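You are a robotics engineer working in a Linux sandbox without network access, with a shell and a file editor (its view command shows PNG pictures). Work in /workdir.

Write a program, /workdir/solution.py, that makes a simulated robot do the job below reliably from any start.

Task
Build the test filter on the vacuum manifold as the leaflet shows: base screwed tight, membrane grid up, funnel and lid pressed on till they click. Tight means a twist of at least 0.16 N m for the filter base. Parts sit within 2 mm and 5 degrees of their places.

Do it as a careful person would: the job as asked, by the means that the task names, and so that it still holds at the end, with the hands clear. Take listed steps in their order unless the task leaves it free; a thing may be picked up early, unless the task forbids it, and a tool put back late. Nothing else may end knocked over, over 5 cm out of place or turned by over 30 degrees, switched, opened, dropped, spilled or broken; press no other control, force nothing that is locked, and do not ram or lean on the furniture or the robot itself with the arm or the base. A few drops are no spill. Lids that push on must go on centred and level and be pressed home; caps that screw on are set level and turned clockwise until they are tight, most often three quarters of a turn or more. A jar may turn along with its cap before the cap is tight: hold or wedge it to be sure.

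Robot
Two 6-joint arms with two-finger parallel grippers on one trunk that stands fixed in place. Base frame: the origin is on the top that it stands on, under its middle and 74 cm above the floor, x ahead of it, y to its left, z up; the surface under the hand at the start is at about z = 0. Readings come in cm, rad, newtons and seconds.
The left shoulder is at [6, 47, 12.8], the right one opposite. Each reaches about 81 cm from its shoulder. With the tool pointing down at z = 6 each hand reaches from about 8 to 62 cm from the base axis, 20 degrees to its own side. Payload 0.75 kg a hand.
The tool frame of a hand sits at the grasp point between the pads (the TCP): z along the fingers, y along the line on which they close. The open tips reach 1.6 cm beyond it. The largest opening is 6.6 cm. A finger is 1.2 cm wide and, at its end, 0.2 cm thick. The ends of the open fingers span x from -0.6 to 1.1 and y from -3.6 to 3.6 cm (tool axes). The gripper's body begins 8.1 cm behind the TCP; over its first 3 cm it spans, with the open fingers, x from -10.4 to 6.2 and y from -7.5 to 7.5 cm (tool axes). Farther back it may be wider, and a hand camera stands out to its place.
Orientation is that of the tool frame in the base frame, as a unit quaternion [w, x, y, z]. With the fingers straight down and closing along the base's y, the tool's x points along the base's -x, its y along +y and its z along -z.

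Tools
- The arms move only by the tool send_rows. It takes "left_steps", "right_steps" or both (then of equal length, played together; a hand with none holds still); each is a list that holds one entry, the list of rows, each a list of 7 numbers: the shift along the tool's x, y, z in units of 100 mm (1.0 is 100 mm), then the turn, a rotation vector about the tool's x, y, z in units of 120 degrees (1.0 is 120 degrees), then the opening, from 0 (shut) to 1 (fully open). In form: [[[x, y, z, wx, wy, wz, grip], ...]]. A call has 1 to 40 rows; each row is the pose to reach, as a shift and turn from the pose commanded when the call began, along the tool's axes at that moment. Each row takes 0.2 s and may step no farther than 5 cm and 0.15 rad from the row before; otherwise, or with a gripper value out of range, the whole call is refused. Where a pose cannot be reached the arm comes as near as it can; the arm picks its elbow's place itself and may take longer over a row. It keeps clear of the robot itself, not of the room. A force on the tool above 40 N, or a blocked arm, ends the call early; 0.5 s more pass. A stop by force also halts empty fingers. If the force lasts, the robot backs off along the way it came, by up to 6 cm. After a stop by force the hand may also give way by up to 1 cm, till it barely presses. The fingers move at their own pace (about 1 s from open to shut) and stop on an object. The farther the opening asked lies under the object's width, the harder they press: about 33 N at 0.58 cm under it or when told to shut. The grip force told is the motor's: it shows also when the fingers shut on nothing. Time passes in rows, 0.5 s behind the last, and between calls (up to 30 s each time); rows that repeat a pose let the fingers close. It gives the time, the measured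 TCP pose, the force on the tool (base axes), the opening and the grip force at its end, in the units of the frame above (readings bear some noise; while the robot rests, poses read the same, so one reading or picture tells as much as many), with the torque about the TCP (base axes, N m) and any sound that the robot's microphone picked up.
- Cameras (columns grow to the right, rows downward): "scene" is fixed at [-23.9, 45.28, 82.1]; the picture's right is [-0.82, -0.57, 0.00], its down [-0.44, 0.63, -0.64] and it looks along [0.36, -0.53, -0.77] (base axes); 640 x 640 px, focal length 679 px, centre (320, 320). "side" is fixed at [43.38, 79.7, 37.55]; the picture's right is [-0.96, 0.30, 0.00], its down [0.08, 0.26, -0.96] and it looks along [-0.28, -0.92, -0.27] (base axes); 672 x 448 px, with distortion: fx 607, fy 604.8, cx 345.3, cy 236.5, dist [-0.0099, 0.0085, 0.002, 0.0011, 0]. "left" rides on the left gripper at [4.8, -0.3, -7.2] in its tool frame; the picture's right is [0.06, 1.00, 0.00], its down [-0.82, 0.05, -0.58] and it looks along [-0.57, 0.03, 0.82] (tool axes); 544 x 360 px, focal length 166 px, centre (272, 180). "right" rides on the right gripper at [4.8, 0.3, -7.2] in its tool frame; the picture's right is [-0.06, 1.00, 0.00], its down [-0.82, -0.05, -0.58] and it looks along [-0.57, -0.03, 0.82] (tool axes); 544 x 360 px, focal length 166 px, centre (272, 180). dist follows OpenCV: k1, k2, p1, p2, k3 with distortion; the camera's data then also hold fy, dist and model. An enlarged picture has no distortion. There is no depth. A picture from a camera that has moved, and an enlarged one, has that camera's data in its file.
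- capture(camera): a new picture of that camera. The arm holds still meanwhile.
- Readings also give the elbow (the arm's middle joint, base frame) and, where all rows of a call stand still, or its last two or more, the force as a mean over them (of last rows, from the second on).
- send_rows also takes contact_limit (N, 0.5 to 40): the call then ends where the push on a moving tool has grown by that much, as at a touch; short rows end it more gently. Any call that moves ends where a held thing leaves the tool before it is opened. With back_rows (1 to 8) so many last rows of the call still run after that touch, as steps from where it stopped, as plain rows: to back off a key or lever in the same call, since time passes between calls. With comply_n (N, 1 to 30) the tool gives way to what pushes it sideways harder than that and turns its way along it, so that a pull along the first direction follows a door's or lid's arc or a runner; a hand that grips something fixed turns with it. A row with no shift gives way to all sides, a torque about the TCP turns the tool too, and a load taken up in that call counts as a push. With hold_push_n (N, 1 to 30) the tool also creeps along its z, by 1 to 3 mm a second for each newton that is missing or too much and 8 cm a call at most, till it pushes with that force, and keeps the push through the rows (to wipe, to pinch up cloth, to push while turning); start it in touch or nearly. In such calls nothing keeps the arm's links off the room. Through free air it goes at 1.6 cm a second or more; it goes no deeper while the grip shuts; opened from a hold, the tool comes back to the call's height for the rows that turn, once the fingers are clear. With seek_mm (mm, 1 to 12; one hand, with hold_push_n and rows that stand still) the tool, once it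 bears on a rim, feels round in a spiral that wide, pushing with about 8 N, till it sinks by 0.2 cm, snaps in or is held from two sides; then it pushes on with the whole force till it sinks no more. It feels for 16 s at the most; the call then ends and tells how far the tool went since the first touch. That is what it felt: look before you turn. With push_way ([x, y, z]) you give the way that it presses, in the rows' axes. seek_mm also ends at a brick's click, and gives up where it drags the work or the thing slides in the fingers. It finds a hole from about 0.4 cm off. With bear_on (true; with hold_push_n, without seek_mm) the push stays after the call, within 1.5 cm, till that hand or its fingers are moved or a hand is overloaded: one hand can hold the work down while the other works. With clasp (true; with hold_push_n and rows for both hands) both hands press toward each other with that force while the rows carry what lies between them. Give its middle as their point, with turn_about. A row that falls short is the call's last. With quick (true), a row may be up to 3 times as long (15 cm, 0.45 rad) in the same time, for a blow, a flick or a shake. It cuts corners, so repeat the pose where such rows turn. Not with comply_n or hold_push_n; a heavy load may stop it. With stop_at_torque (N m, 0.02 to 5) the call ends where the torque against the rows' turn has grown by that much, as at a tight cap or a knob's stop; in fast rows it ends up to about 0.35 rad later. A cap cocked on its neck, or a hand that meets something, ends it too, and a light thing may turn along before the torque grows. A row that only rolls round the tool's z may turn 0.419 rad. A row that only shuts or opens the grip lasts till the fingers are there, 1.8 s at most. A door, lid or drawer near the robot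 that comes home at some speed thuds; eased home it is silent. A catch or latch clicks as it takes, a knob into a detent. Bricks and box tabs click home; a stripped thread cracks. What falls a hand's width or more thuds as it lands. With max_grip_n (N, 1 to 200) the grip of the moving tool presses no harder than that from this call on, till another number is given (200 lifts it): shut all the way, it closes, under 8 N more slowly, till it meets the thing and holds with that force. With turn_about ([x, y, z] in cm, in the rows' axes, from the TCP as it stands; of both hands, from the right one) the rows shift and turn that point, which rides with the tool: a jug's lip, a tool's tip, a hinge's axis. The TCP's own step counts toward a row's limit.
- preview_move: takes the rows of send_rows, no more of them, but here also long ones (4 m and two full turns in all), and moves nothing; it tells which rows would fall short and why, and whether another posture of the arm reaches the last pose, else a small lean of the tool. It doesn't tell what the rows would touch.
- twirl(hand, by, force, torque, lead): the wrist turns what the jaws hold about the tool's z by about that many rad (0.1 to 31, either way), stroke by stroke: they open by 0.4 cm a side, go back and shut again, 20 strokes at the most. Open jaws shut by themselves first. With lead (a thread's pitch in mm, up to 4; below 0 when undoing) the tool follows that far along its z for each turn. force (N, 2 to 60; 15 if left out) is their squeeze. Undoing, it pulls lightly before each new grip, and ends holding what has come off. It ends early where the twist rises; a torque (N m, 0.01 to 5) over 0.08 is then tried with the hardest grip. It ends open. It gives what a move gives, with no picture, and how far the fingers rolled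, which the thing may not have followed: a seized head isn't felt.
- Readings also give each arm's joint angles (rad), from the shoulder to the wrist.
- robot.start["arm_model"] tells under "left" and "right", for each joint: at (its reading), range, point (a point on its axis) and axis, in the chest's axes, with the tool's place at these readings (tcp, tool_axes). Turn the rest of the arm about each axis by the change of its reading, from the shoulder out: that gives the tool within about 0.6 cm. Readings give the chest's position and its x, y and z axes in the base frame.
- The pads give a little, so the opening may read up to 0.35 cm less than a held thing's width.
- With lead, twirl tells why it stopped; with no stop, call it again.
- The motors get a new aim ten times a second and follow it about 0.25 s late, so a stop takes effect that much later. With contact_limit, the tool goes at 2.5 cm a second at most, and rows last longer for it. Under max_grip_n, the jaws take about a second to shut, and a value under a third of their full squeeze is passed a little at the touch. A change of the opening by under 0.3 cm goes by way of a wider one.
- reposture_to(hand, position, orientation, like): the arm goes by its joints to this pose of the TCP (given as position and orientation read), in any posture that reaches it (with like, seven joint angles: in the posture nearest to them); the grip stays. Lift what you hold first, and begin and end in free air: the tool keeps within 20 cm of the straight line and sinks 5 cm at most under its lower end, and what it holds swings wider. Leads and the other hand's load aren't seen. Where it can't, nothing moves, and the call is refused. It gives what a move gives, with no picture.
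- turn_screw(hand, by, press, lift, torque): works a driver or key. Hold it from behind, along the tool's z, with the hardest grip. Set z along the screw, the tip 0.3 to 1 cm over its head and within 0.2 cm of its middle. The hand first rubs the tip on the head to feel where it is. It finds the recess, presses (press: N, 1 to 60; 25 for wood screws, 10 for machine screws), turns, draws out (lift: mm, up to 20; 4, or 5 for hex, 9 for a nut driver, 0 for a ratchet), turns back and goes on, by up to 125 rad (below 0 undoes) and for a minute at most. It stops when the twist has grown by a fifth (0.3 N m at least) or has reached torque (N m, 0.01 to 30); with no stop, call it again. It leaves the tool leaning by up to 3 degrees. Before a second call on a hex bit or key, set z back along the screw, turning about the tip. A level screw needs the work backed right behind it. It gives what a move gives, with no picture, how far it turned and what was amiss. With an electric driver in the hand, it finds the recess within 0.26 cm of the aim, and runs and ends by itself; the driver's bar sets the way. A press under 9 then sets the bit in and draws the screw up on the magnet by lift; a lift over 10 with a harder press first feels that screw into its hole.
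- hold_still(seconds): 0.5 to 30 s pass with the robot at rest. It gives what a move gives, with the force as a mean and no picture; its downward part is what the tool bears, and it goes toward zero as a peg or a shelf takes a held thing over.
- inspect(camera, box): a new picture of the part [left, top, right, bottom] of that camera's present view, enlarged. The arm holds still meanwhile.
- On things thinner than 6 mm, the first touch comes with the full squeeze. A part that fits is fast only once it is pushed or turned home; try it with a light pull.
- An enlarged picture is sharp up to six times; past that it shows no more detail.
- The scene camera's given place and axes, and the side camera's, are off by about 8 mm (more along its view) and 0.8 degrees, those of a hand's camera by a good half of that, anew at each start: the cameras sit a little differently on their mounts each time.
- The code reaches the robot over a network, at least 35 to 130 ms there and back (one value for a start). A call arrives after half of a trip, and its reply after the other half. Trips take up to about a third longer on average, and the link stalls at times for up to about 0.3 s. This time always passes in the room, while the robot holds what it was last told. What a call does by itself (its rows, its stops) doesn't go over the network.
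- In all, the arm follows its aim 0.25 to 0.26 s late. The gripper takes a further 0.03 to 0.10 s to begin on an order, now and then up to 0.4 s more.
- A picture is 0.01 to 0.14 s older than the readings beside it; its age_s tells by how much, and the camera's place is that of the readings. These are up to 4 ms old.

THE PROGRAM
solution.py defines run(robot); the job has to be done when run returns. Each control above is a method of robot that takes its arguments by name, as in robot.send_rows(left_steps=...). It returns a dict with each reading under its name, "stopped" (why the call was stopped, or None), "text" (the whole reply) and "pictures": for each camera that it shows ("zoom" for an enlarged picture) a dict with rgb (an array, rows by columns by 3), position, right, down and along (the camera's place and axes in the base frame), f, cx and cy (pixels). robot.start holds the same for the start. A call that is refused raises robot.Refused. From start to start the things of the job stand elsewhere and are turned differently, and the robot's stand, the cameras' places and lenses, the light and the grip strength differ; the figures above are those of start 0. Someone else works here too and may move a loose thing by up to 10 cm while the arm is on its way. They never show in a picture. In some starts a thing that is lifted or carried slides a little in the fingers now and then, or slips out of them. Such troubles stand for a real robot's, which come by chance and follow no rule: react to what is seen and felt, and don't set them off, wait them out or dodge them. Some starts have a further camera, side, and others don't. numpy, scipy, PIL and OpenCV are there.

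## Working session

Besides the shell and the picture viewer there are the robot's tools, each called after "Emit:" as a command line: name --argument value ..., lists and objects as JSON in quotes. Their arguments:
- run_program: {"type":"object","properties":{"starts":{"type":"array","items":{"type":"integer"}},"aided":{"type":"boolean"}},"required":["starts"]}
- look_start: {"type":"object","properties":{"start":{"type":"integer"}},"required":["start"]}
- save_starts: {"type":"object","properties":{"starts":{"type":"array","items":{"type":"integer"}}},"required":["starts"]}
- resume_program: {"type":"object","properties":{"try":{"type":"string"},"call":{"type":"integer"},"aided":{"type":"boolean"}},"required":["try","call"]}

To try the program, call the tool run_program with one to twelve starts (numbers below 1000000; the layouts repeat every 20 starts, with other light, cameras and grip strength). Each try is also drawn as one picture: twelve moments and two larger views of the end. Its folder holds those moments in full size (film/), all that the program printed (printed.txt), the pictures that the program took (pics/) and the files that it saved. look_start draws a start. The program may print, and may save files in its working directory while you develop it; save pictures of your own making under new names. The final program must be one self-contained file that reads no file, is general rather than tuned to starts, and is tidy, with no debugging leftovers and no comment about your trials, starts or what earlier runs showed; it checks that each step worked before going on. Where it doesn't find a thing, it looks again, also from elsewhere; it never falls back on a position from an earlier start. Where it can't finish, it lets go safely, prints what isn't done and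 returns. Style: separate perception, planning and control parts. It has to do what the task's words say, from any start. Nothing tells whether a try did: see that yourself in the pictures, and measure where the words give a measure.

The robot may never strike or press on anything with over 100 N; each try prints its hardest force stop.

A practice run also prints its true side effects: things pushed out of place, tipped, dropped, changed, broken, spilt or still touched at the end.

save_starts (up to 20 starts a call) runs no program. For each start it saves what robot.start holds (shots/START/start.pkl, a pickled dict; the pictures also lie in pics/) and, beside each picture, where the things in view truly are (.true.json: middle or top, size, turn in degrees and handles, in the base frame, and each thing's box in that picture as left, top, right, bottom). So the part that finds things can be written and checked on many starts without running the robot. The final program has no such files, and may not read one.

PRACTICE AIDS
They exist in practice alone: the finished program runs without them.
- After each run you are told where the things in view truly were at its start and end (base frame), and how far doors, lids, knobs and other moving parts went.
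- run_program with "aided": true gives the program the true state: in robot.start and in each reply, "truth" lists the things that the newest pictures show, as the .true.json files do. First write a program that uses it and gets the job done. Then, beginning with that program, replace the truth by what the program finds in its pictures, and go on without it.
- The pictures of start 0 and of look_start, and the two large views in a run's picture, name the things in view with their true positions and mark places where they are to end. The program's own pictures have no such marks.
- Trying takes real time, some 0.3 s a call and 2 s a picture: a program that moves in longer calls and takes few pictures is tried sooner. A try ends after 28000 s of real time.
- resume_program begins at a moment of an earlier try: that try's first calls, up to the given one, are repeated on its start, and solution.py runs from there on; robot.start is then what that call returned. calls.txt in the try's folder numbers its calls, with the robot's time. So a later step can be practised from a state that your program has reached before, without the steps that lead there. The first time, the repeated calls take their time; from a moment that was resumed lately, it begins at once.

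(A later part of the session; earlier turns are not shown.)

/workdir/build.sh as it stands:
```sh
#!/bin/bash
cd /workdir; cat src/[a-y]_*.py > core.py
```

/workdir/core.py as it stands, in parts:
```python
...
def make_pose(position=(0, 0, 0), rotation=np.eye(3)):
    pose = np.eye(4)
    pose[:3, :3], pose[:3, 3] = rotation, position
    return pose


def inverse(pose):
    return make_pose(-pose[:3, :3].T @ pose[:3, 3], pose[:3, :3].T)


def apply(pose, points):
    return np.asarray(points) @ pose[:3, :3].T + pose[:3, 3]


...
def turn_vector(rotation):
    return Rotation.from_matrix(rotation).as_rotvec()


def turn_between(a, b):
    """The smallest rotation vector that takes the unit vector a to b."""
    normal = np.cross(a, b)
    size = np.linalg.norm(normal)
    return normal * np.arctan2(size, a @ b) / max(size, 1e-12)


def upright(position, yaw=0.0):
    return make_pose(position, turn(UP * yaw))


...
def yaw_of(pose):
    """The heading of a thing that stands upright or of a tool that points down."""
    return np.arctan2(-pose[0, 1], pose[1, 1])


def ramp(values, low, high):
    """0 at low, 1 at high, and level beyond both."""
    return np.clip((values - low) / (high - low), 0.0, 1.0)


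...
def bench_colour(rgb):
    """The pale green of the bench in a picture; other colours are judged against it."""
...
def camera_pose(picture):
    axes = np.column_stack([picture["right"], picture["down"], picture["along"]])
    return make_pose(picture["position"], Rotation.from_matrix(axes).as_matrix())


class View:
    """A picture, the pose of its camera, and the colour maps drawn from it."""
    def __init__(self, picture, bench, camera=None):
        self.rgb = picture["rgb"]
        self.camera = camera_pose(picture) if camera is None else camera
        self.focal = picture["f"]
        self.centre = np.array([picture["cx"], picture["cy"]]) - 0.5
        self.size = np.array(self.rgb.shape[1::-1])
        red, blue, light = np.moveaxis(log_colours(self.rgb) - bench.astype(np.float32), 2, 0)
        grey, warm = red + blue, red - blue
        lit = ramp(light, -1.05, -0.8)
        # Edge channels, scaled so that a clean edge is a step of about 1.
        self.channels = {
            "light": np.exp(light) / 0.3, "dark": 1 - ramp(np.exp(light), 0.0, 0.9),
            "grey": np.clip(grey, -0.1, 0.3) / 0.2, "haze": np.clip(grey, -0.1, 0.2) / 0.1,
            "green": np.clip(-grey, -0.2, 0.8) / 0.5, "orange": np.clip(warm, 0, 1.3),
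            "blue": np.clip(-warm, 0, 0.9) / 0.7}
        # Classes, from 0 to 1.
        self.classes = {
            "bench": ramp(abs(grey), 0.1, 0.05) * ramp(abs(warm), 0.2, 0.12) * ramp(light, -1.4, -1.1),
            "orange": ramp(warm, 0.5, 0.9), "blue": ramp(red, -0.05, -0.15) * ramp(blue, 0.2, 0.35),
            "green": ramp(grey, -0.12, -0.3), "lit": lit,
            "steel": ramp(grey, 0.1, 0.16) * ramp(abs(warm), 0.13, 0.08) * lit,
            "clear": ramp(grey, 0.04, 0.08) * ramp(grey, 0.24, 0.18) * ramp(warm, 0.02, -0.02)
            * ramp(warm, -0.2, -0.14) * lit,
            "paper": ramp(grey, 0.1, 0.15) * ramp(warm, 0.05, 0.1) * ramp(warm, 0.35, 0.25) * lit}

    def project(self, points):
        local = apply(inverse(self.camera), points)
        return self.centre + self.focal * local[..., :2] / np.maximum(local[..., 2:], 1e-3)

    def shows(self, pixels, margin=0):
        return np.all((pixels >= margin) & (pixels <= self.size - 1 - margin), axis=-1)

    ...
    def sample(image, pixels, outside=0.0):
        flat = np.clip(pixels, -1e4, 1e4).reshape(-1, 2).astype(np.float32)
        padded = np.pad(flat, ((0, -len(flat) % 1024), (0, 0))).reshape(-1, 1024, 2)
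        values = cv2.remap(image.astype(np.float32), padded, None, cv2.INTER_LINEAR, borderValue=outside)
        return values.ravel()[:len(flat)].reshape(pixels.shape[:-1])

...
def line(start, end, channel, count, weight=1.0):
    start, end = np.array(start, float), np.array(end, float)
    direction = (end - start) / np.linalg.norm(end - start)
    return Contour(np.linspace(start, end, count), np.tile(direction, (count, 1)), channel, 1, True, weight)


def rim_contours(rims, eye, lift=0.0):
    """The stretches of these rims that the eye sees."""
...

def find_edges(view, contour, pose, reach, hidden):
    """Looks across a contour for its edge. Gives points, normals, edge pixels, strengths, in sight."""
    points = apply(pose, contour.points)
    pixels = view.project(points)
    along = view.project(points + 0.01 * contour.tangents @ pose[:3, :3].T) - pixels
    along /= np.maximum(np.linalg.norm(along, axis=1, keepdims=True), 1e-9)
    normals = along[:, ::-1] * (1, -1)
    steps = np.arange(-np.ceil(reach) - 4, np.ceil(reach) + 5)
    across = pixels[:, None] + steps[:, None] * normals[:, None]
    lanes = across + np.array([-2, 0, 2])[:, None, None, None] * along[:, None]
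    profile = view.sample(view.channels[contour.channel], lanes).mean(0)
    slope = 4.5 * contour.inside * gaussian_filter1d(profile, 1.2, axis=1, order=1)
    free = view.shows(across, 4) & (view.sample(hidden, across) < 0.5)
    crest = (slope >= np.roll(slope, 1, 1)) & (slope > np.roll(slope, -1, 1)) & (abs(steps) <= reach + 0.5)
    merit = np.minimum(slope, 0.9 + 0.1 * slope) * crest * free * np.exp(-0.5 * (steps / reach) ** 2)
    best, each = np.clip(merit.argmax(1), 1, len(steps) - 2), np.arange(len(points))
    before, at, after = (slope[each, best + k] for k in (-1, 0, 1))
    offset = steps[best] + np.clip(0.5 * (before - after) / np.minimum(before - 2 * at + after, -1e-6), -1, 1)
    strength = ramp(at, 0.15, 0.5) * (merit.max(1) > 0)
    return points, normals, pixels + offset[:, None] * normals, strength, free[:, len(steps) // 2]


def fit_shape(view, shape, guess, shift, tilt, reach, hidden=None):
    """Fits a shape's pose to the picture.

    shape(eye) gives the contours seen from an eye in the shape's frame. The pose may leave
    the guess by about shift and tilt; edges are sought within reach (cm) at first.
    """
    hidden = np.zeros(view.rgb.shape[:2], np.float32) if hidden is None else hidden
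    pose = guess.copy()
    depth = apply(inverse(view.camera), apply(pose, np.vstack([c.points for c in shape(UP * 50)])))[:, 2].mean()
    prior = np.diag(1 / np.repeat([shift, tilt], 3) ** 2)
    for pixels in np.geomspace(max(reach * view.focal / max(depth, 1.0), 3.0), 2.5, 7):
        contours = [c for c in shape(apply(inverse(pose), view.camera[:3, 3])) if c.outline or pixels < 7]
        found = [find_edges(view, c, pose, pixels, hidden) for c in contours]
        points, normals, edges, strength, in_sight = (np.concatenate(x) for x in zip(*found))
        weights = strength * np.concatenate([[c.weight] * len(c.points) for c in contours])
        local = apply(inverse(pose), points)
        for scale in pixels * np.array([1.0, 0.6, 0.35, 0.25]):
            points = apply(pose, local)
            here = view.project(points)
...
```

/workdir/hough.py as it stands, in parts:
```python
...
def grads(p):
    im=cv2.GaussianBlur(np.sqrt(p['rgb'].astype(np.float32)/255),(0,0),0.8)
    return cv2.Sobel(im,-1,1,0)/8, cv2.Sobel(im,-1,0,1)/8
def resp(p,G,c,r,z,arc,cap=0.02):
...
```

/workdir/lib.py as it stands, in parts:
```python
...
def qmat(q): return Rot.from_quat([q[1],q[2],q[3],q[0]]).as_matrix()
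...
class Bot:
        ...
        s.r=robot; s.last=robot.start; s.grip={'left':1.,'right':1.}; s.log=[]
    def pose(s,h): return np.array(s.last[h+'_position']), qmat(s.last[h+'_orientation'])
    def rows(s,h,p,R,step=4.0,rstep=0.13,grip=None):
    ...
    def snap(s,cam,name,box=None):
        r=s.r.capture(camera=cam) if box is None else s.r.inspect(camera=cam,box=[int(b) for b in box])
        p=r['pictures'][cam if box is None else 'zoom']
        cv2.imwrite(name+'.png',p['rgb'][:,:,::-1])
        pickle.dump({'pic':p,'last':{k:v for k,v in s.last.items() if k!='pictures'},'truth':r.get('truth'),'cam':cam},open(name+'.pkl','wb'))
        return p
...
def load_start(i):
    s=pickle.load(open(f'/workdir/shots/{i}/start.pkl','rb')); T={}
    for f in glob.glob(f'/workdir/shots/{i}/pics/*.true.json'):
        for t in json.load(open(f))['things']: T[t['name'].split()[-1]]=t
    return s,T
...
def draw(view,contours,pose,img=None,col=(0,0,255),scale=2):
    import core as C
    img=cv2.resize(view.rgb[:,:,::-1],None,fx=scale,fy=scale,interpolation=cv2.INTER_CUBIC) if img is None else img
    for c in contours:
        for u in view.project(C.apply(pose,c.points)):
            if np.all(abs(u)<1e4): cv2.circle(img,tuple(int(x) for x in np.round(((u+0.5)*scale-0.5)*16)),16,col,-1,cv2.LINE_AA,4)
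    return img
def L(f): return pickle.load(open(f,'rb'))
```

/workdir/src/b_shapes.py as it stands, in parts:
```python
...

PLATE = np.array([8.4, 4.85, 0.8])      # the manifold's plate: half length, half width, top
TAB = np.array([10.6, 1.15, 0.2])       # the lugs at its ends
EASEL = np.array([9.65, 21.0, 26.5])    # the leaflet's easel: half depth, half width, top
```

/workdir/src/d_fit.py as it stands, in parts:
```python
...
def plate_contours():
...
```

```bash
cd /workdir; python3 - <<'EOF'
import re
s=open('src/d_fit.py').read()
a=s.index('def fit_shape'); b=s.index('    prior = np.diag')
s=s[:a]+'''def slide_shape(view, contours, pose, search, slack, hidden):
    """Shifts a pose across the line of sight, by up to search (px), to where its outline fits best."""
    steps = np.arange(-search, search + 1, slack / 2)
    shifts = np.stack(np.meshgrid(steps, steps), axis=-1).reshape(-1, 1, 2)
    score, middles = 0.0, []
    for contour in contours:
        points, pixels, _, normals = (x[::2] for x in project_contour(view, contour, pose))
        within, without = pixels + shifts + slack * normals, pixels + shifts - slack * normals
        channel = view.channels[contour.channel]
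        step = contour.inside * (view.sample(channel, within) - view.sample(channel, without))
        blind = np.maximum(view.sample(hidden, within, 1.0), view.sample(hidden, without, 1.0))
        score = score + np.where(blind > 0.5, 0.3, np.clip(step, -0.3, 0.8)).sum(1)
        middles.append(points)
    best = shifts[np.argmax(score), 0]
    depth = apply(inverse(view.camera), np.vstack(middles))[:, 2].mean()
    return make_pose(pose[:3, 3] + view.camera[:3, :2] @ best * depth / view.focal, pose[:3, :3])


def fit_shape(view, shape, guess, shift, tilt, search=0.0, hidden=None):
    """Fits a shape's pose to the picture.

    shape(eye) gives the contours seen from an eye in the shape's frame. The pose may leave the
    guess by about shift and tilt. With search, the outline is first sought that far around.
    """
    hidden = np.zeros(view.rgb.shape[:2], np.float32) if hidden is None else hidden
    pose = guess.copy()
    outline = [c for c in shape(apply(inverse(pose), view.camera[:3, 3])) if c.outline]
    depth = apply(inverse(view.camera) @ pose, np.vstack([c.points for c in outline]))[:, 2].mean()
    per_cm = view.focal / max(depth, 3.0)
    if search:
        pose = slide_shape(view, outline, pose, search * per_cm, max(0.3 * per_cm, 2.0), hidden)
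'''+s[b:]
s=s.replace("np.geomspace(max(reach * view.focal / max(depth, 1.0), 3.0), 2.5, 7)","np.geomspace(max(0.6 * per_cm, 4.0), 2.5, 7)")
a=s.index('def find_edges'); b=s.index('    steps = np.arange(-np.ceil')
s=s[:a]+'''def project_contour(view, contour, pose):
    """A contour's points, their pixels, and its directions along and inward in the picture."""
    points = apply(pose, contour.points)
    pixels = view.project(points)
    along = view.project(points + 0.01 * contour.tangents @ pose[:3, :3].T) - pixels
    along /= np.maximum(np.linalg.norm(along, axis=1, keepdims=True), 1e-9)
    return points, pixels, along, along[:, ::-1] * (1, -1)


def find_edges(view, contour, pose, reach, hidden):
    """Looks across a contour for its edge. Gives points, normals, edge pixels, strengths, in sight."""
    points, pixels, along, normals = project_contour(view, contour, pose)
'''+s[b:]
open('src/d_fit.py','w').write(s)
s=open('src/c_view.py').read()
s=s.replace('''        grey, warm = red + blue, red - blue
''','''        grey, warm = red + blue, red - blue
        bench_pixels = (abs(grey) < 0.05) & (abs(warm) < 0.1) & (light > -0.8)
        if bench_pixels.mean() > 0.05:
            light = light - np.median(light[bench_pixels])
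''').replace('"dark": 1 - ramp(np.exp(light), 0.0, 0.9)','"dark": np.clip(-light, 0.2, 1.4) / 0.8')
open('src/c_view.py','w').write(s)
EOF
./build.sh; cat > bundle.py <<'EOF'
from lib import *
import core as C
from scipy.optimize import least_squares
def mount(r,h):
    s=load_start(int(r.split('start')[-1])%20)[0]; return C.inverse(C.make_pose(s[h+'_position'],qmat(s[h+'_orientation'])))@C.camera_pose(s['pictures'][h])
def bundle(items,shape,x0,sx,shift,tilt,search,rounds=3,names=None):
    """items: [view,guess,hidden]; shape(x)->fn(eye). Schur-free: eliminate poses linearly."""
    x=np.array(x0,float); sx=np.array(sx,float); poses=[i[1] for i in items]
    for it in range(rounds):
        H=np.diag(1/sx**2); g=-(x-x0)/sx**2; sup=[]
        for k,(v,g0,hid) in enumerate(items):
            hid=np.zeros(v.rgb.shape[:2],np.float32) if hid is None else hid
            f=C.fit_shape(v,shape(x),g0 if it==0 else poses[k],shift,tilt,search if it==0 else 0,hid); poses[k]=P=f.pose; sup.append(f.support)
            if f.support<0.35: continue
            eye=C.apply(C.inverse(P),v.camera[:3,3]); cs=shape(x)(eye)
            pts,n,e,st,_=(np.concatenate(a) for a in zip(*[C.find_edges(v,c,P,5,hid) for c in cs]))
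            here=v.project(pts); r=((e-here)*n).sum(1); w=st/(1+(r/1.5)**2)**2/9
            sl=np.column_stack([((v.project(pts+1e-3*a)-here)*n).sum(1)*1e3 for a in np.eye(3)]); J=np.hstack([sl,np.cross(pts-P[:3,3],sl)])
            Jx=[]
            for j in range(len(x)):
                y=x.copy(); y[j]+=1e-5; q=np.vstack([c.points for c in shape(y)(eye)])
                Jx.append(((v.project(C.apply(P,q))-here)*n).sum(1)/1e-5 if len(q)==len(pts) else 0*r)
            Jx=np.array(Jx).T; pr=np.diag(1/np.repeat([shift,tilt],3)**2); dr=np.r_[P[:3,3]-g0[:3,3],C.turn_vector(P[:3,:3]@g0[:3,:3].T)]
            A=J.T@(J*w[:,None])+pr; B=J.T@(Jx*w[:,None]); a=J.T@(w*r)-pr@dr
            H+=Jx.T@(Jx*w[:,None])-B.T@np.linalg.solve(A,B); g+=Jx.T@(w*r)-B.T@np.linalg.solve(A,a)
        x=x+np.linalg.solve(H,g)
    print('x',np.round(x,3).tolist(),'sd',np.round(np.sqrt(np.diag(np.linalg.inv(H))),3).tolist()); print('support',np.round(np.percentile(sup,[0,10,50,90]),2))
    return x,poses,sup
EOF
cat > t_fing.py <<'EOF'
from bundle import *
def shape(x):
    def f(eye,w=3.3):
        cs=[]
        for s in (1,-1):
            pts=[(x[2],s*(w+x[3]+x[4]),-0.9),(x[0]+0.0,s*(w+x[3]),1.6),(x[0],s*w,1.6),(-x[0],s*w,1.6),(x[1],s*w,-0.9)]
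            for a,b,n in ((0,1,16),(2,3,12),(3,4,20)):
                A,B=np.array(pts[a]),np.array(pts[b]); A,B=A+(B-A)*0.08,B-(B-A)*0.08
                cs.append(C.line(*((A,B) if s>0 else (B,A)),'dark',n))
        return cs
    return f
items=[];key=[]
for h in ['left','right']:
  for r in sorted(glob.glob('runs/006*')):
    p=L(f'{r}/fing_{h}.pkl')['pic']; key.append((r,h))
    items.append([C.View(p,C.bench_colour(L(f'{r}/wide_{h}.pkl')['pic']['rgb']),mount(r,h)),np.eye(4),None])
x,poses,sup=bundle(items,shape,[0.5,-1.3,1.3,0.15,0.7],[.2,.5,.5,.1,.5],0.5,0.008,1.5,rounds=6)
for k,P,s in zip(key,poses,sup): print(k,P[:3,3],np.degrees(C.turn_vector(P[:3,:3])),round(s,2))
print(np.mean([P[:3,3] for P in poses],0))
pickle.dump(dict(zip(key,poses)),open('tmp/fing.pk','wb'))
o=[draw(i[0],shape(x)(0),P,scale=1)[100:300,60:480] for i,P in zip(items,poses)]
cv2.imwrite('tmp/a.png',np.vstack([np.hstack(o[k:k+3]) for k in (0,6)]))
EOF
python3 t_fing.py
```

```text
x [0.494, -0.904, 1.122, 0.14, 0.717] sd [0.017, 0.025, 0.083, 0.093, 0.262]
support [0.82 0.87 1.   1.  ]
('runs/006_start0', 'left') [ 0.37 -0.33  0.04] [ 0.05 -0.01  0.44] 0.89
('runs/006_start1', 'left') [ 0.45  0.17 -0.5 ] [-0.47  0.19 -0.06] 0.82
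('runs/006_start14', 'left') [ 0.01 -0.07 -0.26] [-0.07 -0.29 -0.04] 0.86
('runs/006_start19', 'left') [-0.33  0.33  0.8 ] [-0.16 -0.04 -0.15] 1.0
('runs/006_start3', 'left') [-0.09  0.16  0.77] [-0.3  -0.13  0.43] 1.0
('runs/006_start7', 'left') [-0.1   0.12  0.64] [-0.68  0.11  0.46] 1.0
('runs/006_start0', 'right') [-0.16  0.25  0.29] [-0.08 -0.09  0.09] 1.0
('runs/006_start1', 'right') [ 0.04  0.11 -0.27] [-0.48  0.21 -0.07] 1.0
('runs/006_start14', 'right') [0.19 0.32 0.29] [-0.19  0.41  0.26] 1.0
('runs/006_start19', 'right') [ 0.05 -0.04 -0.17] [ 0.59 -0.08 -0.18] 1.0
('runs/006_start3', 'right') [ 0.54  0.08 -0.57] [0.11 0.1  0.09] 1.0
('runs/006_start7', 'right') [ 0.62 -0.47 -0.04] [ 0.85  0.4  -0.17] 1.0
[0.13 0.05 0.09]
```

View /workdir/tmp/a.png

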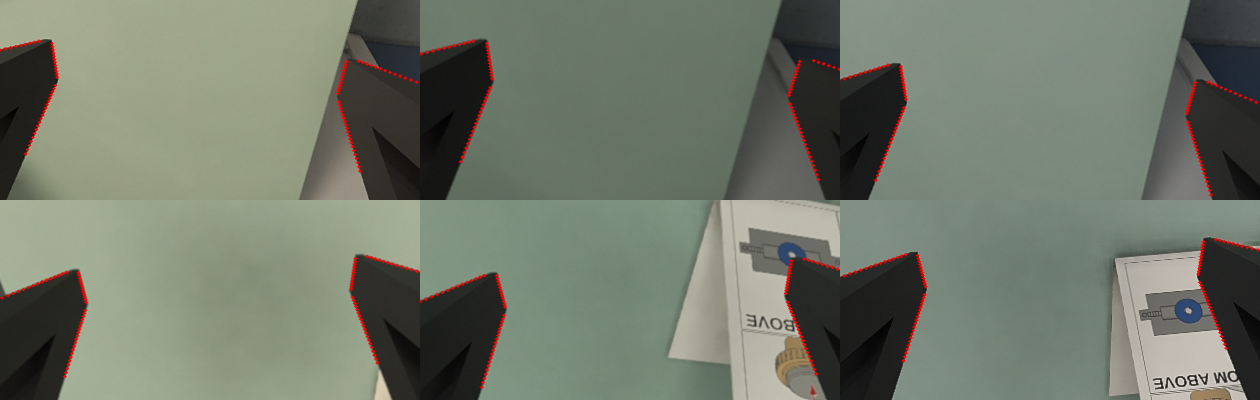

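```bash
cd /workdir; cat >> src/d_fit.py <<'EOF'
def finger_contours(opening):
    """The outline of the fingertips, in the tool frame."""
    contours = []
    for side in (1, -1):
        corners = (FINGERTIP + (0, opening / 2, 0)) * (1, side, 1)
        for first, count in ((0, 16), (2, 12), (3, 20)):
            start, end = corners[first:first + 2][::side]
            contours.append(line(0.92 * start + 0.08 * end, 0.08 * start + 0.92 * end, "dark", count))
    return contours


def finger_bodies(opening):
    return [(FINGER + (0, opening / 2, 0)) * (1, side, 1) for side in (1, -1)]


def part_body(part, pose):
    around = np.linspace(0, 2 * np.pi, 24, endpoint=False)
    circles = [(part.radius, part.low), (part.radius, part.high)] + [(r.radius, r.height) for r in part.rims]
    return apply(pose, [(r * np.cos(a), r * np.sin(a), z) for r, z in circles for a in around])


def cover(view, bodies, margin=5):
    """The pixels that these convex bodies hide."""
    mask = np.zeros(view.rgb.shape[:2], np.uint8)
    for body in bodies:
        cv2.fillConvexPoly(mask, cv2.convexHull(np.clip(view.project(body), -2e4, 2e4).astype(np.int32)), 1)
    return cv2.dilate(mask, np.ones((2 * margin + 1,) * 2, np.uint8)).astype(np.float32)


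EOF
cat >> src/b_shapes.py <<'EOF'
# One finger in the tool frame, with y counted from its pad: the corners of its tip's outline
# as the hand camera sees it, and its whole body.
FINGERTIP = np.array([(1.12, 0.86, -0.9), (0.5, 0.14, 1.6), (0.5, 0, 1.6), (-0.5, 0, 1.6), (-0.9, 0, -0.9)])
FINGER = np.vstack([FINGERTIP, [(2.1, 1.9, -4.5), (-1.9, 0, -4.5), (1.8, 0, -4.5), (-1.9, 1.9, -4.5)]])


EOF
./build.sh; cat >> bundle.py <<'EOF'
FING=pickle.load(open('/workdir/tmp/fing.pk','rb'))
def hand_item(r,h,n):
    d=L(f'{r}/{n}.pkl'); p=d['pic']; M=mount(r,h); cam=C.inverse(FING[r,h])@M
    v=C.View(p,C.bench_colour(L(f'{r}/wide_{h}.pkl')['pic']['rgb']),cam); T=C.camera_pose(p)@C.inverse(M)
    return v,T,C.cover(v,C.finger_bodies(6.6)),d
EOF
cat > t_plate.py <<'EOF'
from bundle import *
def shape(x):
    def f(eye):
        C.PLATE[1]=x[0]; return C.plate_contours()
    return f
items=[];key=[]
for r in sorted(glob.glob('runs/006*')):
  m,yaw,_=L(r+'/man.pk')
  for h in ['left','right']:
    for k in range(11):
        v,T,hid,d=hand_item(r,h,f'man_{h}_{k}'); items.append([v,C.inverse(T)@C.upright(m,yaw),hid]); key.append((r,h,k,T,d['last'][h+'_joint angles'],d['last'][h+'_ft_force']))
x,poses,sup=bundle(items,shape,[4.85],[.2],2,0.1,3.5,rounds=3)
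pickle.dump((key,poses,sup),open('tmp/plate.pk','wb'))
for (r,h,k,T,q,F),P,s in zip(key,poses,sup):
    W=T@P
    if r[-2:] in('t0','t3'): print(r[-2:],h,k,'sup %.2f'%s,'tool in man',C.inverse(P)[:3,3],'apparent',W[:3,3],'tilt',np.degrees(C.turn_between(C.UP,W[:3,2]))[:2],'yaw %.1f'%np.degrees(C.yaw_of(W)))
o=[draw(items[i][0],shape(x)(0),poses[i],scale=1) for i in np.argsort(sup)[[0,1,2,20,60,100]]]
cv2.imwrite('tmp/a.png',cv2.resize(np.vstack([np.hstack(o[k:k+3]) for k in (0,3)]),None,fx=.8,fy=.8))
EOF
python3 t_plate.py
```

```text
x [4.943] sd [0.003]
support [0.92 0.97 1.   1.  ]
t0 left 0 sup 1.00 tool in man [ 1.78 -1.53 24.12] apparent [18.6  -4.06  0.25] tilt [ 0.81 -0.03] yaw 89.0
t0 left 1 sup 1.00 tool in man [-0.83 -1.87 17.85] apparent [18.66 -4.25  0.24] tilt [ 0.98 -0.18] yaw 88.9
t0 left 2 sup 0.93 tool in man [-0.71  0.31 10.77] apparent [18.66 -4.4   0.19] tilt [ 1.18 -0.23] yaw 88.9
t0 left 3 sup 0.95 tool in man [-0.93  0.42 11.8 ] apparent [18.66 -4.38  0.17] tilt [ 1.19 -0.28] yaw 88.9
t0 left 4 sup 1.00 tool in man [-0.65  0.49 14.57] apparent [18.64 -4.34  0.21] tilt [ 1.15 -0.34] yaw 88.9
t0 left 5 sup 1.00 tool in man [-0.97  0.47 14.18] apparent [18.61 -4.63  0.21] tilt [ 0.98 -0.2 ] yaw 88.9
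t0 left 6 sup 0.97 tool in man [-1.16  0.33 13.21] apparent [18.55 -4.09  0.19] tilt [ 1.29 -0.46] yaw 88.9
t0 left 7 sup 0.99 tool in man [ 7.02 -4.42 14.54] apparent [18.47 -4.13  0.11] tilt [ 1.14 -0.  ] yaw 88.9
t0 left 8 sup 1.00 tool in man [-1.73 -4.64 16.9 ] apparent [18.65 -4.16  0.2 ] tilt [ 0.79 -0.13] yaw 89.0
t0 left 9 sup 1.00 tool in man [-1.14 -6.46 14.03] apparent [18.66 -4.24  0.22] tilt [ 0.86 -0.01] yaw 88.9
t0 left 10 sup 1.00 tool in man [-0.85  0.3  20.28] apparent [18.67 -4.24  0.27] tilt [ 0.93 -0.16] yaw 89.0
t0 right 0 sup 1.00 tool in man [-0.96 -2.27 23.36] apparent [17.6  -3.84  0.36] tilt [1.64 0.41] yaw 90.8
t0 right 1 sup 1.00 tool in man [-0.93 -2.39 17.58] apparent [17.65 -4.    0.28] tilt [1.82 0.46] yaw 90.6
t0 right 2 sup 1.00 tool in man [-0.94 -0.7  12.76] apparent [17.69 -4.1   0.2 ] tilt [2.02 0.37] yaw 90.4
t0 right 3 sup 1.00 tool in man [-0.95 -0.34 11.86] apparent [17.67 -4.15  0.22] tilt [2.05 0.36] yaw 90.4
t0 right 4 sup 1.00 tool in man [-0.99 -0.34 13.5 ] apparent [17.68 -4.09  0.21] tilt [2.06 0.34] yaw 90.5
t0 right 5 sup 1.00 tool in man [-0.69 -0.53 13.1 ] apparent [17.49 -4.29  0.24] tilt [1.93 0.26] yaw 90.4
t0 right 6 sup 1.00 tool in man [-1.2  -0.58 12.74] apparent [17.7  -3.87  0.24] tilt [2.04 0.23] yaw 90.4
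t0 right 7 sup 1.00 tool in man [ 6.8  -5.15 16.98] apparent [17.88 -3.99  0.07] tilt [1.71 0.37] yaw 90.8
t0 right 8 sup 0.99 tool in man [-9.08 -5.47 14.89] apparent [17.78 -4.17  0.64] tilt [1.04 0.15] yaw 90.3
t0 right 9 sup 1.00 tool in man [-1.27 -7.   16.58] apparent [17.87 -4.05  0.3 ] tilt [1.47 0.33] yaw 90.6
t0 right 10 sup 1.00 tool in man [-0.76 -0.7  18.52] apparent [17.6  -3.96  0.28] tilt [1.89 0.36] yaw 90.6
t3 left 0 sup 1.00 tool in man [-0.55 -1.44 23.86] apparent [18.72  6.29  0.04] tilt [ 2.04 -0.4 ] yaw 91.9
t3 left 1 sup 1.00 tool in man [-0.81 -1.28 18.05] apparent [18.74  6.15 -0.03] tilt [ 2.13 -0.38] yaw 91.9
t3 left 2 sup 0.98 tool in man [-0.59  0.73 12.97] apparent [18.81  6.09 -0.11] tilt [ 2.23 -0.35] yaw 91.9
t3 left 3 sup 0.96 tool in man [-0.58  0.72 12.32] apparent [18.8   6.07 -0.11] tilt [ 2.42 -0.44] yaw 91.9
t3 left 4 sup 1.00 tool in man [-0.47  0.75 13.91] apparent [18.78  6.1  -0.07] tilt [ 2.27 -0.5 ] yaw 91.9
t3 left 5 sup 1.00 tool in man [-0.83  0.82 13.58] apparent [18.71  5.96 -0.07] tilt [ 2.31 -0.2 ] yaw 91.9
t3 left 6 sup 0.98 tool in man [-0.9   0.58 13.28] apparent [18.77  6.28 -0.1 ] tilt [ 2.44 -0.7 ] yaw 91.9
t3 left 7 sup 1.00 tool in man [ 7.03 -4.35 16.09] apparent [18.84  6.07 -0.21] tilt [1.66 0.48] yaw 91.9
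t3 left 8 sup 0.99 tool in man [-8.1  -4.07 17.06] apparent [18.55  5.91  0.2 ] tilt [1.89 0.09] yaw 91.9
t3 left 9 sup 1.00 tool in man [-1.11 -6.07 14.74] apparent [18.7   5.87 -0.02] tilt [1.93 0.1 ] yaw 91.9
t3 left 10 sup 1.00 tool in man [-0.28  0.5  20.36] apparent [18.73  6.31 -0.03] tilt [ 2.21 -0.44] yaw 91.9
t3 right 0 sup 1.00 tool in man [-2.34 -1.69 23.7 ] apparent [18.64  5.25  0.25] tilt [ 0.23 -0.86] yaw 89.6
t3 right 1 sup 1.00 tool in man [-0.21 -1.75 16.28] apparent [18.56  5.25  0.14] tilt [ 0.25 -1.04] yaw 89.7
t3 right 2 sup 1.00 tool in man [-0.33  0.21 12.5 ] apparent [18.47  5.15  0.15] tilt [ 0.33 -1.05] yaw 89.9
t3 right 3 sup 1.00 tool in man [-0.18  0.23 11.95] apparent [18.46  5.16  0.15] tilt [ 0.4  -1.09] yaw 89.9
t3 right 4 sup 1.00 tool in man [-0.27  0.35 14.96] apparent [18.51  5.21  0.18] tilt [ 0.32 -1.04] yaw 89.8
t3 right 5 sup 0.98 tool in man [ 0.09  0.21 13.51] apparent [18.47  4.95  0.17] tilt [ 0.26 -1.02] yaw 89.8
t3 right 6 sup 0.99 tool in man [-0.28  0.18 13.53] apparent [18.34  5.38  0.15] tilt [ 0.52 -1.12] yaw 89.8
t3 right 7 sup 1.00 tool in man [ 2.71 -1.58 14.5 ] apparent [18.42  5.4   0.14] tilt [ 0.5  -1.08] yaw 89.7
t3 right 8 sup 0.97 tool in man [-7.87 -4.63 14.59] apparent [18.6   5.02  0.13] tilt [-0.03 -0.87] yaw 89.9
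t3 right 9 sup 1.00 tool in man [-0.57 -6.85 17.24] apparent [18.66  5.22  0.09] tilt [ 0.35 -0.89] yaw 89.7
t3 right 10 sup 1.00 tool in man [ 0.01  0.2  18.45] apparent [18.56  5.28  0.22] tilt [ 0.29 -1.07] yaw 89.7
```

View /workdir/tmp/a.png

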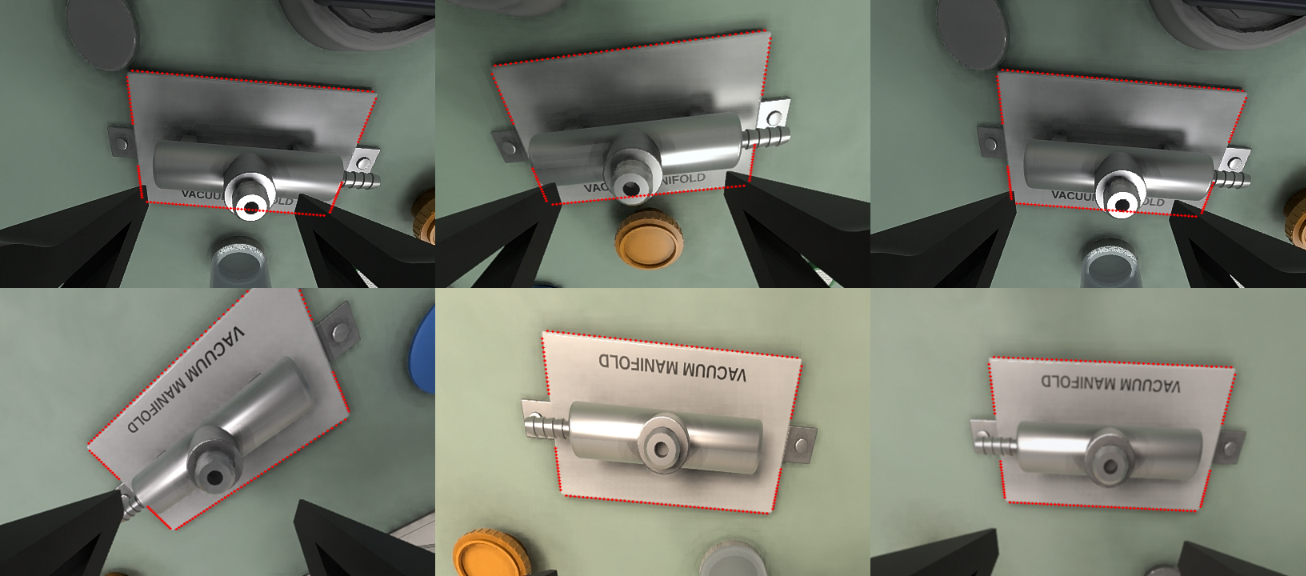

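```bash
cd /workdir; sed -i 's/np.array(\[8.4, 4.85, 0.8\])/np.array([8.5, 5.0, 0.8])/; s/\[10.6, 1.15, 0.2\]/[10.75, 1.2, 0.2]/' src/b_shapes.py; ./build.sh; cat > t_nip.py <<'EOF'
from bundle import *
import hough
key,poses,sup=L('tmp/plate.pk'); out=[]; acc={}
R,Z=np.meshgrid(np.arange(0.2,1.8,0.02),np.arange(6,9.6,0.02)); n=0
for (r,h,k,T,q,F),P in zip(key,poses):
    v,T,hid,d=hand_item(r,h,f'man_{h}_{k}'); P=C.fit_shape(v,lambda e:C.plate_contours(),P,2,.1,0,hid).pose; out.append(P)
    cam=C.inverse(P)@v.camera; p=dict(position=cam[:3,3],right=cam[:3,0],down=cam[:3,1],along=cam[:3,2],f=v.focal,cx=v.centre[0],cy=v.centre[1],rgb=v.rgb)
    if k in (2,3,4,5,6,7,8):
        G=hough.grads(p); n+=1
        for arc in('near','far'): acc[arc]=acc.get(arc,0)+hough.resp(p,G,np.zeros(3),R,Z,arc)
from scipy.ndimage import maximum_filter
for arc,S in acc.items():
    S=S/n; m=(S==maximum_filter(S,7)); o=np.argsort(-S[m])[:8]
    print(arc,' '.join('(%.2f,%.2f:%.2f)'%(a,b,s) for a,b,s in zip(R[m][o],Z[m][o],S[m][o])))
pickle.dump((key,out,sup),open('tmp/plate2.pk','wb'))
print('z',np.mean([(k[3]@P)[2,3] for k,P in zip(key,out)]))
for r in sorted(set(k[0] for k in key)):
  for h in ('left','right'):
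    W=[k[3]@P for k,P in zip(key,out) if k[0]==r and k[1]==h]
    print(r[-7:],h,np.mean([w[:3,3] for w in W],0),np.std([w[:3,3] for w in W],0),np.degrees(np.mean([C.turn_between(C.UP,w[:3,2]) for w in W],0))[:2],np.degrees(np.mean([C.yaw_of(w) for w in W])).round(1))
EOF
python3 t_nip.py
cat > t_parts.py <<'EOF'
from bundle import *
import dataclasses,sys
for part in C.PARTS:
    n=part.name.split()[-1]; items=[];key=[]
    for f in sorted(glob.glob(f'runs/006*/{n}_*.pkl')):
        r=f.rsplit('/',1)[0]; h=f.split('_')[-2]; v,T,hid,d=hand_item(r,h,f.split('/')[-1][:-4])
        t=[t for t in d['truth'] if t['name']==part.name]
        if not t: continue
        c=np.array(t[0]['centre'])*[1,1,0]
        if not v.shows(v.project(C.apply(C.inverse(T),c)),60): continue
        items.append([v,C.inverse(T)@C.upright(c),hid]); key.append((f,T,c))
    shape=lambda eye:C.rim_contours(part.rims,eye)
    o=[]
    for (f,T,c),(v,g,hid) in zip(key,items):
        F=C.fit_shape(v,shape,g,1.5,0.06,2.5,hid); W=T@F.pose
        print(f[9:-4].ljust(26),'sup %.2f %d'%(F.support,F.count),W[:3,3]-c,np.degrees(C.turn_between(C.UP,W[:3,2]))[:2])
        u=v.project(C.apply(F.pose,C.UP*part.height/2)).astype(int); im=draw(v,shape(C.apply(C.inverse(F.pose),v.camera[:3,3])),F.pose,scale=1)
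        o.append(np.pad(im,((150,150),(150,150),(0,0)))[np.clip(u[1],0,360):,np.clip(u[0],0,544):][:300,:300])
    cv2.imwrite(f'tmp/p_{n}.png',np.hstack([o[i] for i in np.linspace(0,len(o)-1,5).astype(int)]))
cv2.imwrite('tmp/a.png',np.vstack([cv2.imread(f'tmp/p_{n}.png') for n in ['base','disc','ring','funnel','lid']]))
EOF
python3 t_parts.py | tr -s ' '
```

```text
near (0.38,8.96:0.94) (0.98,7.84:0.83) (0.96,7.76:0.83) (0.78,8.98:0.72) (1.46,7.78:0.72) (1.48,7.60:0.72) (1.46,7.52:0.72) (1.38,7.62:0.71)
far (0.38,8.92:0.96) (1.44,7.80:0.71) (0.78,8.96:0.71) (1.02,8.48:0.70) (0.98,8.74:0.66) (1.04,7.54:0.43) (0.30,8.34:0.36) (0.20,7.68:0.28)
z -0.07817675336396034
_start0 left [18.65 -4.26 -0.06] [0.07 0.16 0.04] [ 1.02 -0.18] 88.9
_start0 right [17.72 -4.03  0.01] [0.09 0.14 0.13] [1.78 0.34] 90.5
_start1 left [18.28 -5.16 -0.14] [0.07 0.11 0.05] [-0.57 -0.39] 88.6
_start1 right [19.   -4.73 -0.27] [0.17 0.14 0.11] [-0.18 -2.5 ] 89.4
start14 left [17.91 -5.01 -0.24] [0.06 0.13 0.1 ] [-0.18  1.04] 90.3
start14 right [19.53 -5.52 -0.02] [0.24 0.18 0.2 ] [-1.82 -3.01] 89.0
start19 left [12.44 -3.81  0.09] [0.09 0.13 0.07] [1.08 1.28] 89.2
start19 right [12.09 -3.52 -0.13] [0.21 0.2  0.15] [ 2.41 -1.43] 93.0
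_start3 left [18.78  6.12 -0.32] [0.09 0.15 0.09] [ 2.14 -0.25] 91.9
_start3 right [18.55  5.22 -0.09] [0.08 0.13 0.04] [ 0.31 -1.01] 89.8
_start7 left [12.35  5.06  0.  ] [0.04 0.08 0.02] [-0.41  0.38] 90.6
_start7 right [11.87  4.56  0.22] [0.15 0.17 0.09] [0.54 1.98] 92.7
start0/base_right_0 sup 0.86 191 [0.08 0.92 0.06] [2.08 0.14]
start0/base_right_1 sup 0.79 172 [ 0.1 0.69 -0.01] [1.91 0.15]
start1/base_right_0 sup 0.84 186 [ 0.77 0.61 -0.01] [ 0.96 -1.59]
start1/base_right_1 sup 0.69 149 [ 0.42 0.47 -0.04] [ 0.81 -1.33]
start14/base_right_0 sup 0.85 189 [ 1.2 -0.85 0.15] [-2.22 -1.58]
start14/base_right_1 sup 0.77 171 [ 0.84 -0.33 0.09] [-2.27 -1.33]
start19/base_left_0 sup 0.42 92 [ 0.9 0.67 -1.36] [-2.6 -0.26]
start19/base_left_1 sup 0.63 125 [0.55 0.8 0.05] [-0.28 2.53]
start3/base_right_0 sup 0.84 189 [0.58 0.03 0.05] [ 0.21 -1.03]
start3/base_right_1 sup 0.79 176 [0.41 0. 0.09] [ 0.11 -0.78]
start7/base_left_0 sup 0.78 174 [0.33 0.1 0.14] [-0.1 0.08]
start7/base_left_1 sup 0.63 140 [0.33 0.17 0.15] [-0.13 0.31]
start0/disc_left_0 sup 0.89 66 [ 0.53 0.61 -0.45] [-0.22 0.87]
start0/disc_left_1 sup 0.72 53 [ 0.6 0.5 -0.33] [0.04 1.93]
start1/disc_left_0 sup 0.91 67 [ 0.47 -0.12 -0.38] [-0.18 0.62]
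start1/disc_left_1 sup 0.78 58 [ 0.5 -0.01 -0.33] [-0.28 1.38]
start14/disc_left_0 sup 0.93 69 [-0.02 0.41 -0.71] [-0.54 0.63]
start14/disc_left_1 sup 0.89 66 [ 0.05 0.53 -0.38] [-0.57 0.23]
start19/disc_right_0 sup 0.89 66 [-0.06 1.5 -0.38] [0.35 0.13]
start19/disc_right_1 sup 0.85 63 [-0.22 1.02 -0.28] [1.04 0.77]
start3/disc_left_0 sup 0.96 71 [ 0.64 0.94 -0.63] [-0.22 0.88]
start3/disc_left_1 sup 0.86 64 [ 0.86 0.81 -0.64] [-0.08 1.82]
start7/disc_right_0 sup 0.82 61 [-0.28 0.1 -0.48] [-0.61 0.28]
start0/ring_right_0 sup 1.00 157 [0.1 0.87 0.05] [ 1.36 -2.04]
start0/ring_right_1 sup 0.99 156 [0.09 0.8 0.06] [ 1.39 -1.87]
start1/ring_right_0 sup 1.00 157 [ 1.09 0.48 -0. ] [ 0.39 -3.4 ]
start1/ring_right_1 sup 1.00 157 [ 1.04 0.45 -0.01] [ 0.46 -3.35]
start14/ring_right_0 sup 1.00 157 [ 0.85 -1.49 0.18] [-2.35 -1.56]
start14/ring_right_1 sup 0.99 156 [ 0.75 -0.8 0.08] [-2.69 -1.2 ]
start19/ring_left_0 sup 0.97 153 [0.17 0.8 0.15] [0.5 1.06]
start19/ring_left_1 sup 0.99 155 [0.44 0.71 0.07] [0.79 1.01]
start3/ring_right_0 sup 1.00 157 [0.54 0.02 0. ] [ 0.28 -1.74]
start3/ring_right_1 sup 0.99 155 [ 0.39 -0.02 0. ] [ 0.2 -1.36]
start7/ring_left_0 sup 0.94 148 [0.3 0. 0.01] [-0.48 -0.53]
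start7/ring_left_1 sup 1.00 157 [0.33 0.03 0.02] [-0.39 0.02]
start0/funnel_left_0 sup 1.00 93 [0.58 0.68 0.31] [ 0.73 -0.4 ]
start0/funnel_left_1 sup 0.99 90 [0.56 0.56 0.22] [ 0.73 -0.42]
start1/funnel_left_0 sup 0.98 89 [ 0.28 -0.27 0.23] [-0.91 -0.54]
start1/funnel_left_1 sup 1.00 91 [ 0.31 -0.19 0.1 ] [-0.89 -0.66]
start14/funnel_left_0 sup 0.99 92 [-0.34 -0.09 0.2 ] [-0.64 0.71]
start14/funnel_left_1 sup 0.96 89 [-0.17 0.03 0.11] [-0.36 0.72]
start19/funnel_right_0 sup 1.00 93 [0.5 1.44 0.25] [ 2.14 -2.47]
start19/funnel_right_1 sup 1.00 90 [0.27 1.2 0.18] [ 2.26 -2.67]
start3/funnel_left_0 sup 0.97 88 [0.93 1.23 0.12] [ 1.65 -0.71]
start3/funnel_left_1 sup 0.97 88 [0.94 1.09 0.05] [ 1.82 -0.76]
start7/funnel_right_0 sup 0.95 86 [-0.42 0.2 0.34] [1.34 1.09]
start7/funnel_right_1 sup 0.95 88 [-0.12 -0.07 0.23] [1.01 0.67]
start0/lid_left_0 sup 0.99 138 [ 0.79 0.71 -0.09] [1.4 0.41]
start0/lid_left_1 sup 1.00 139 [ 0.75 0.64 -0.06] [1.36 0.56]
start1/lid_left_0 sup 0.99 137 [ 0.17 -0.08 -0.05] [0.44 0.34]
start1/lid_left_1 sup 1.00 139 [ 0.22 -0.03 -0.09] [-0.17 0.63]
start14/lid_left_0 sup 1.00 139 [-0.04 -0.07 -0.13] [-0.01 1.5 ]
start14/lid_left_1 sup 1.00 139 [ 0.19 0.07 -0.13] [-0.13 1.65]
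start19/lid_right_0 sup 0.96 134 [ 0.98 0.35 -0.03] [ 0.58 -2.37]
start19/lid_right_1 sup 0.96 133 [ 0.58 0.32 -0.04] [ 0.82 -2.4 ]
start3/lid_left_0 sup 1.00 139 [ 1.45 1.22 -0.27] [ 2. -0.26]
start7/lid_right_0 sup 0.96 133 [-0.08 -0.05 0.1 ] [1.56 2.04]
start7/lid_right_1 sup 0.96 134 [ 0.21 -0.25 0.09] [1.5 1.93]
```

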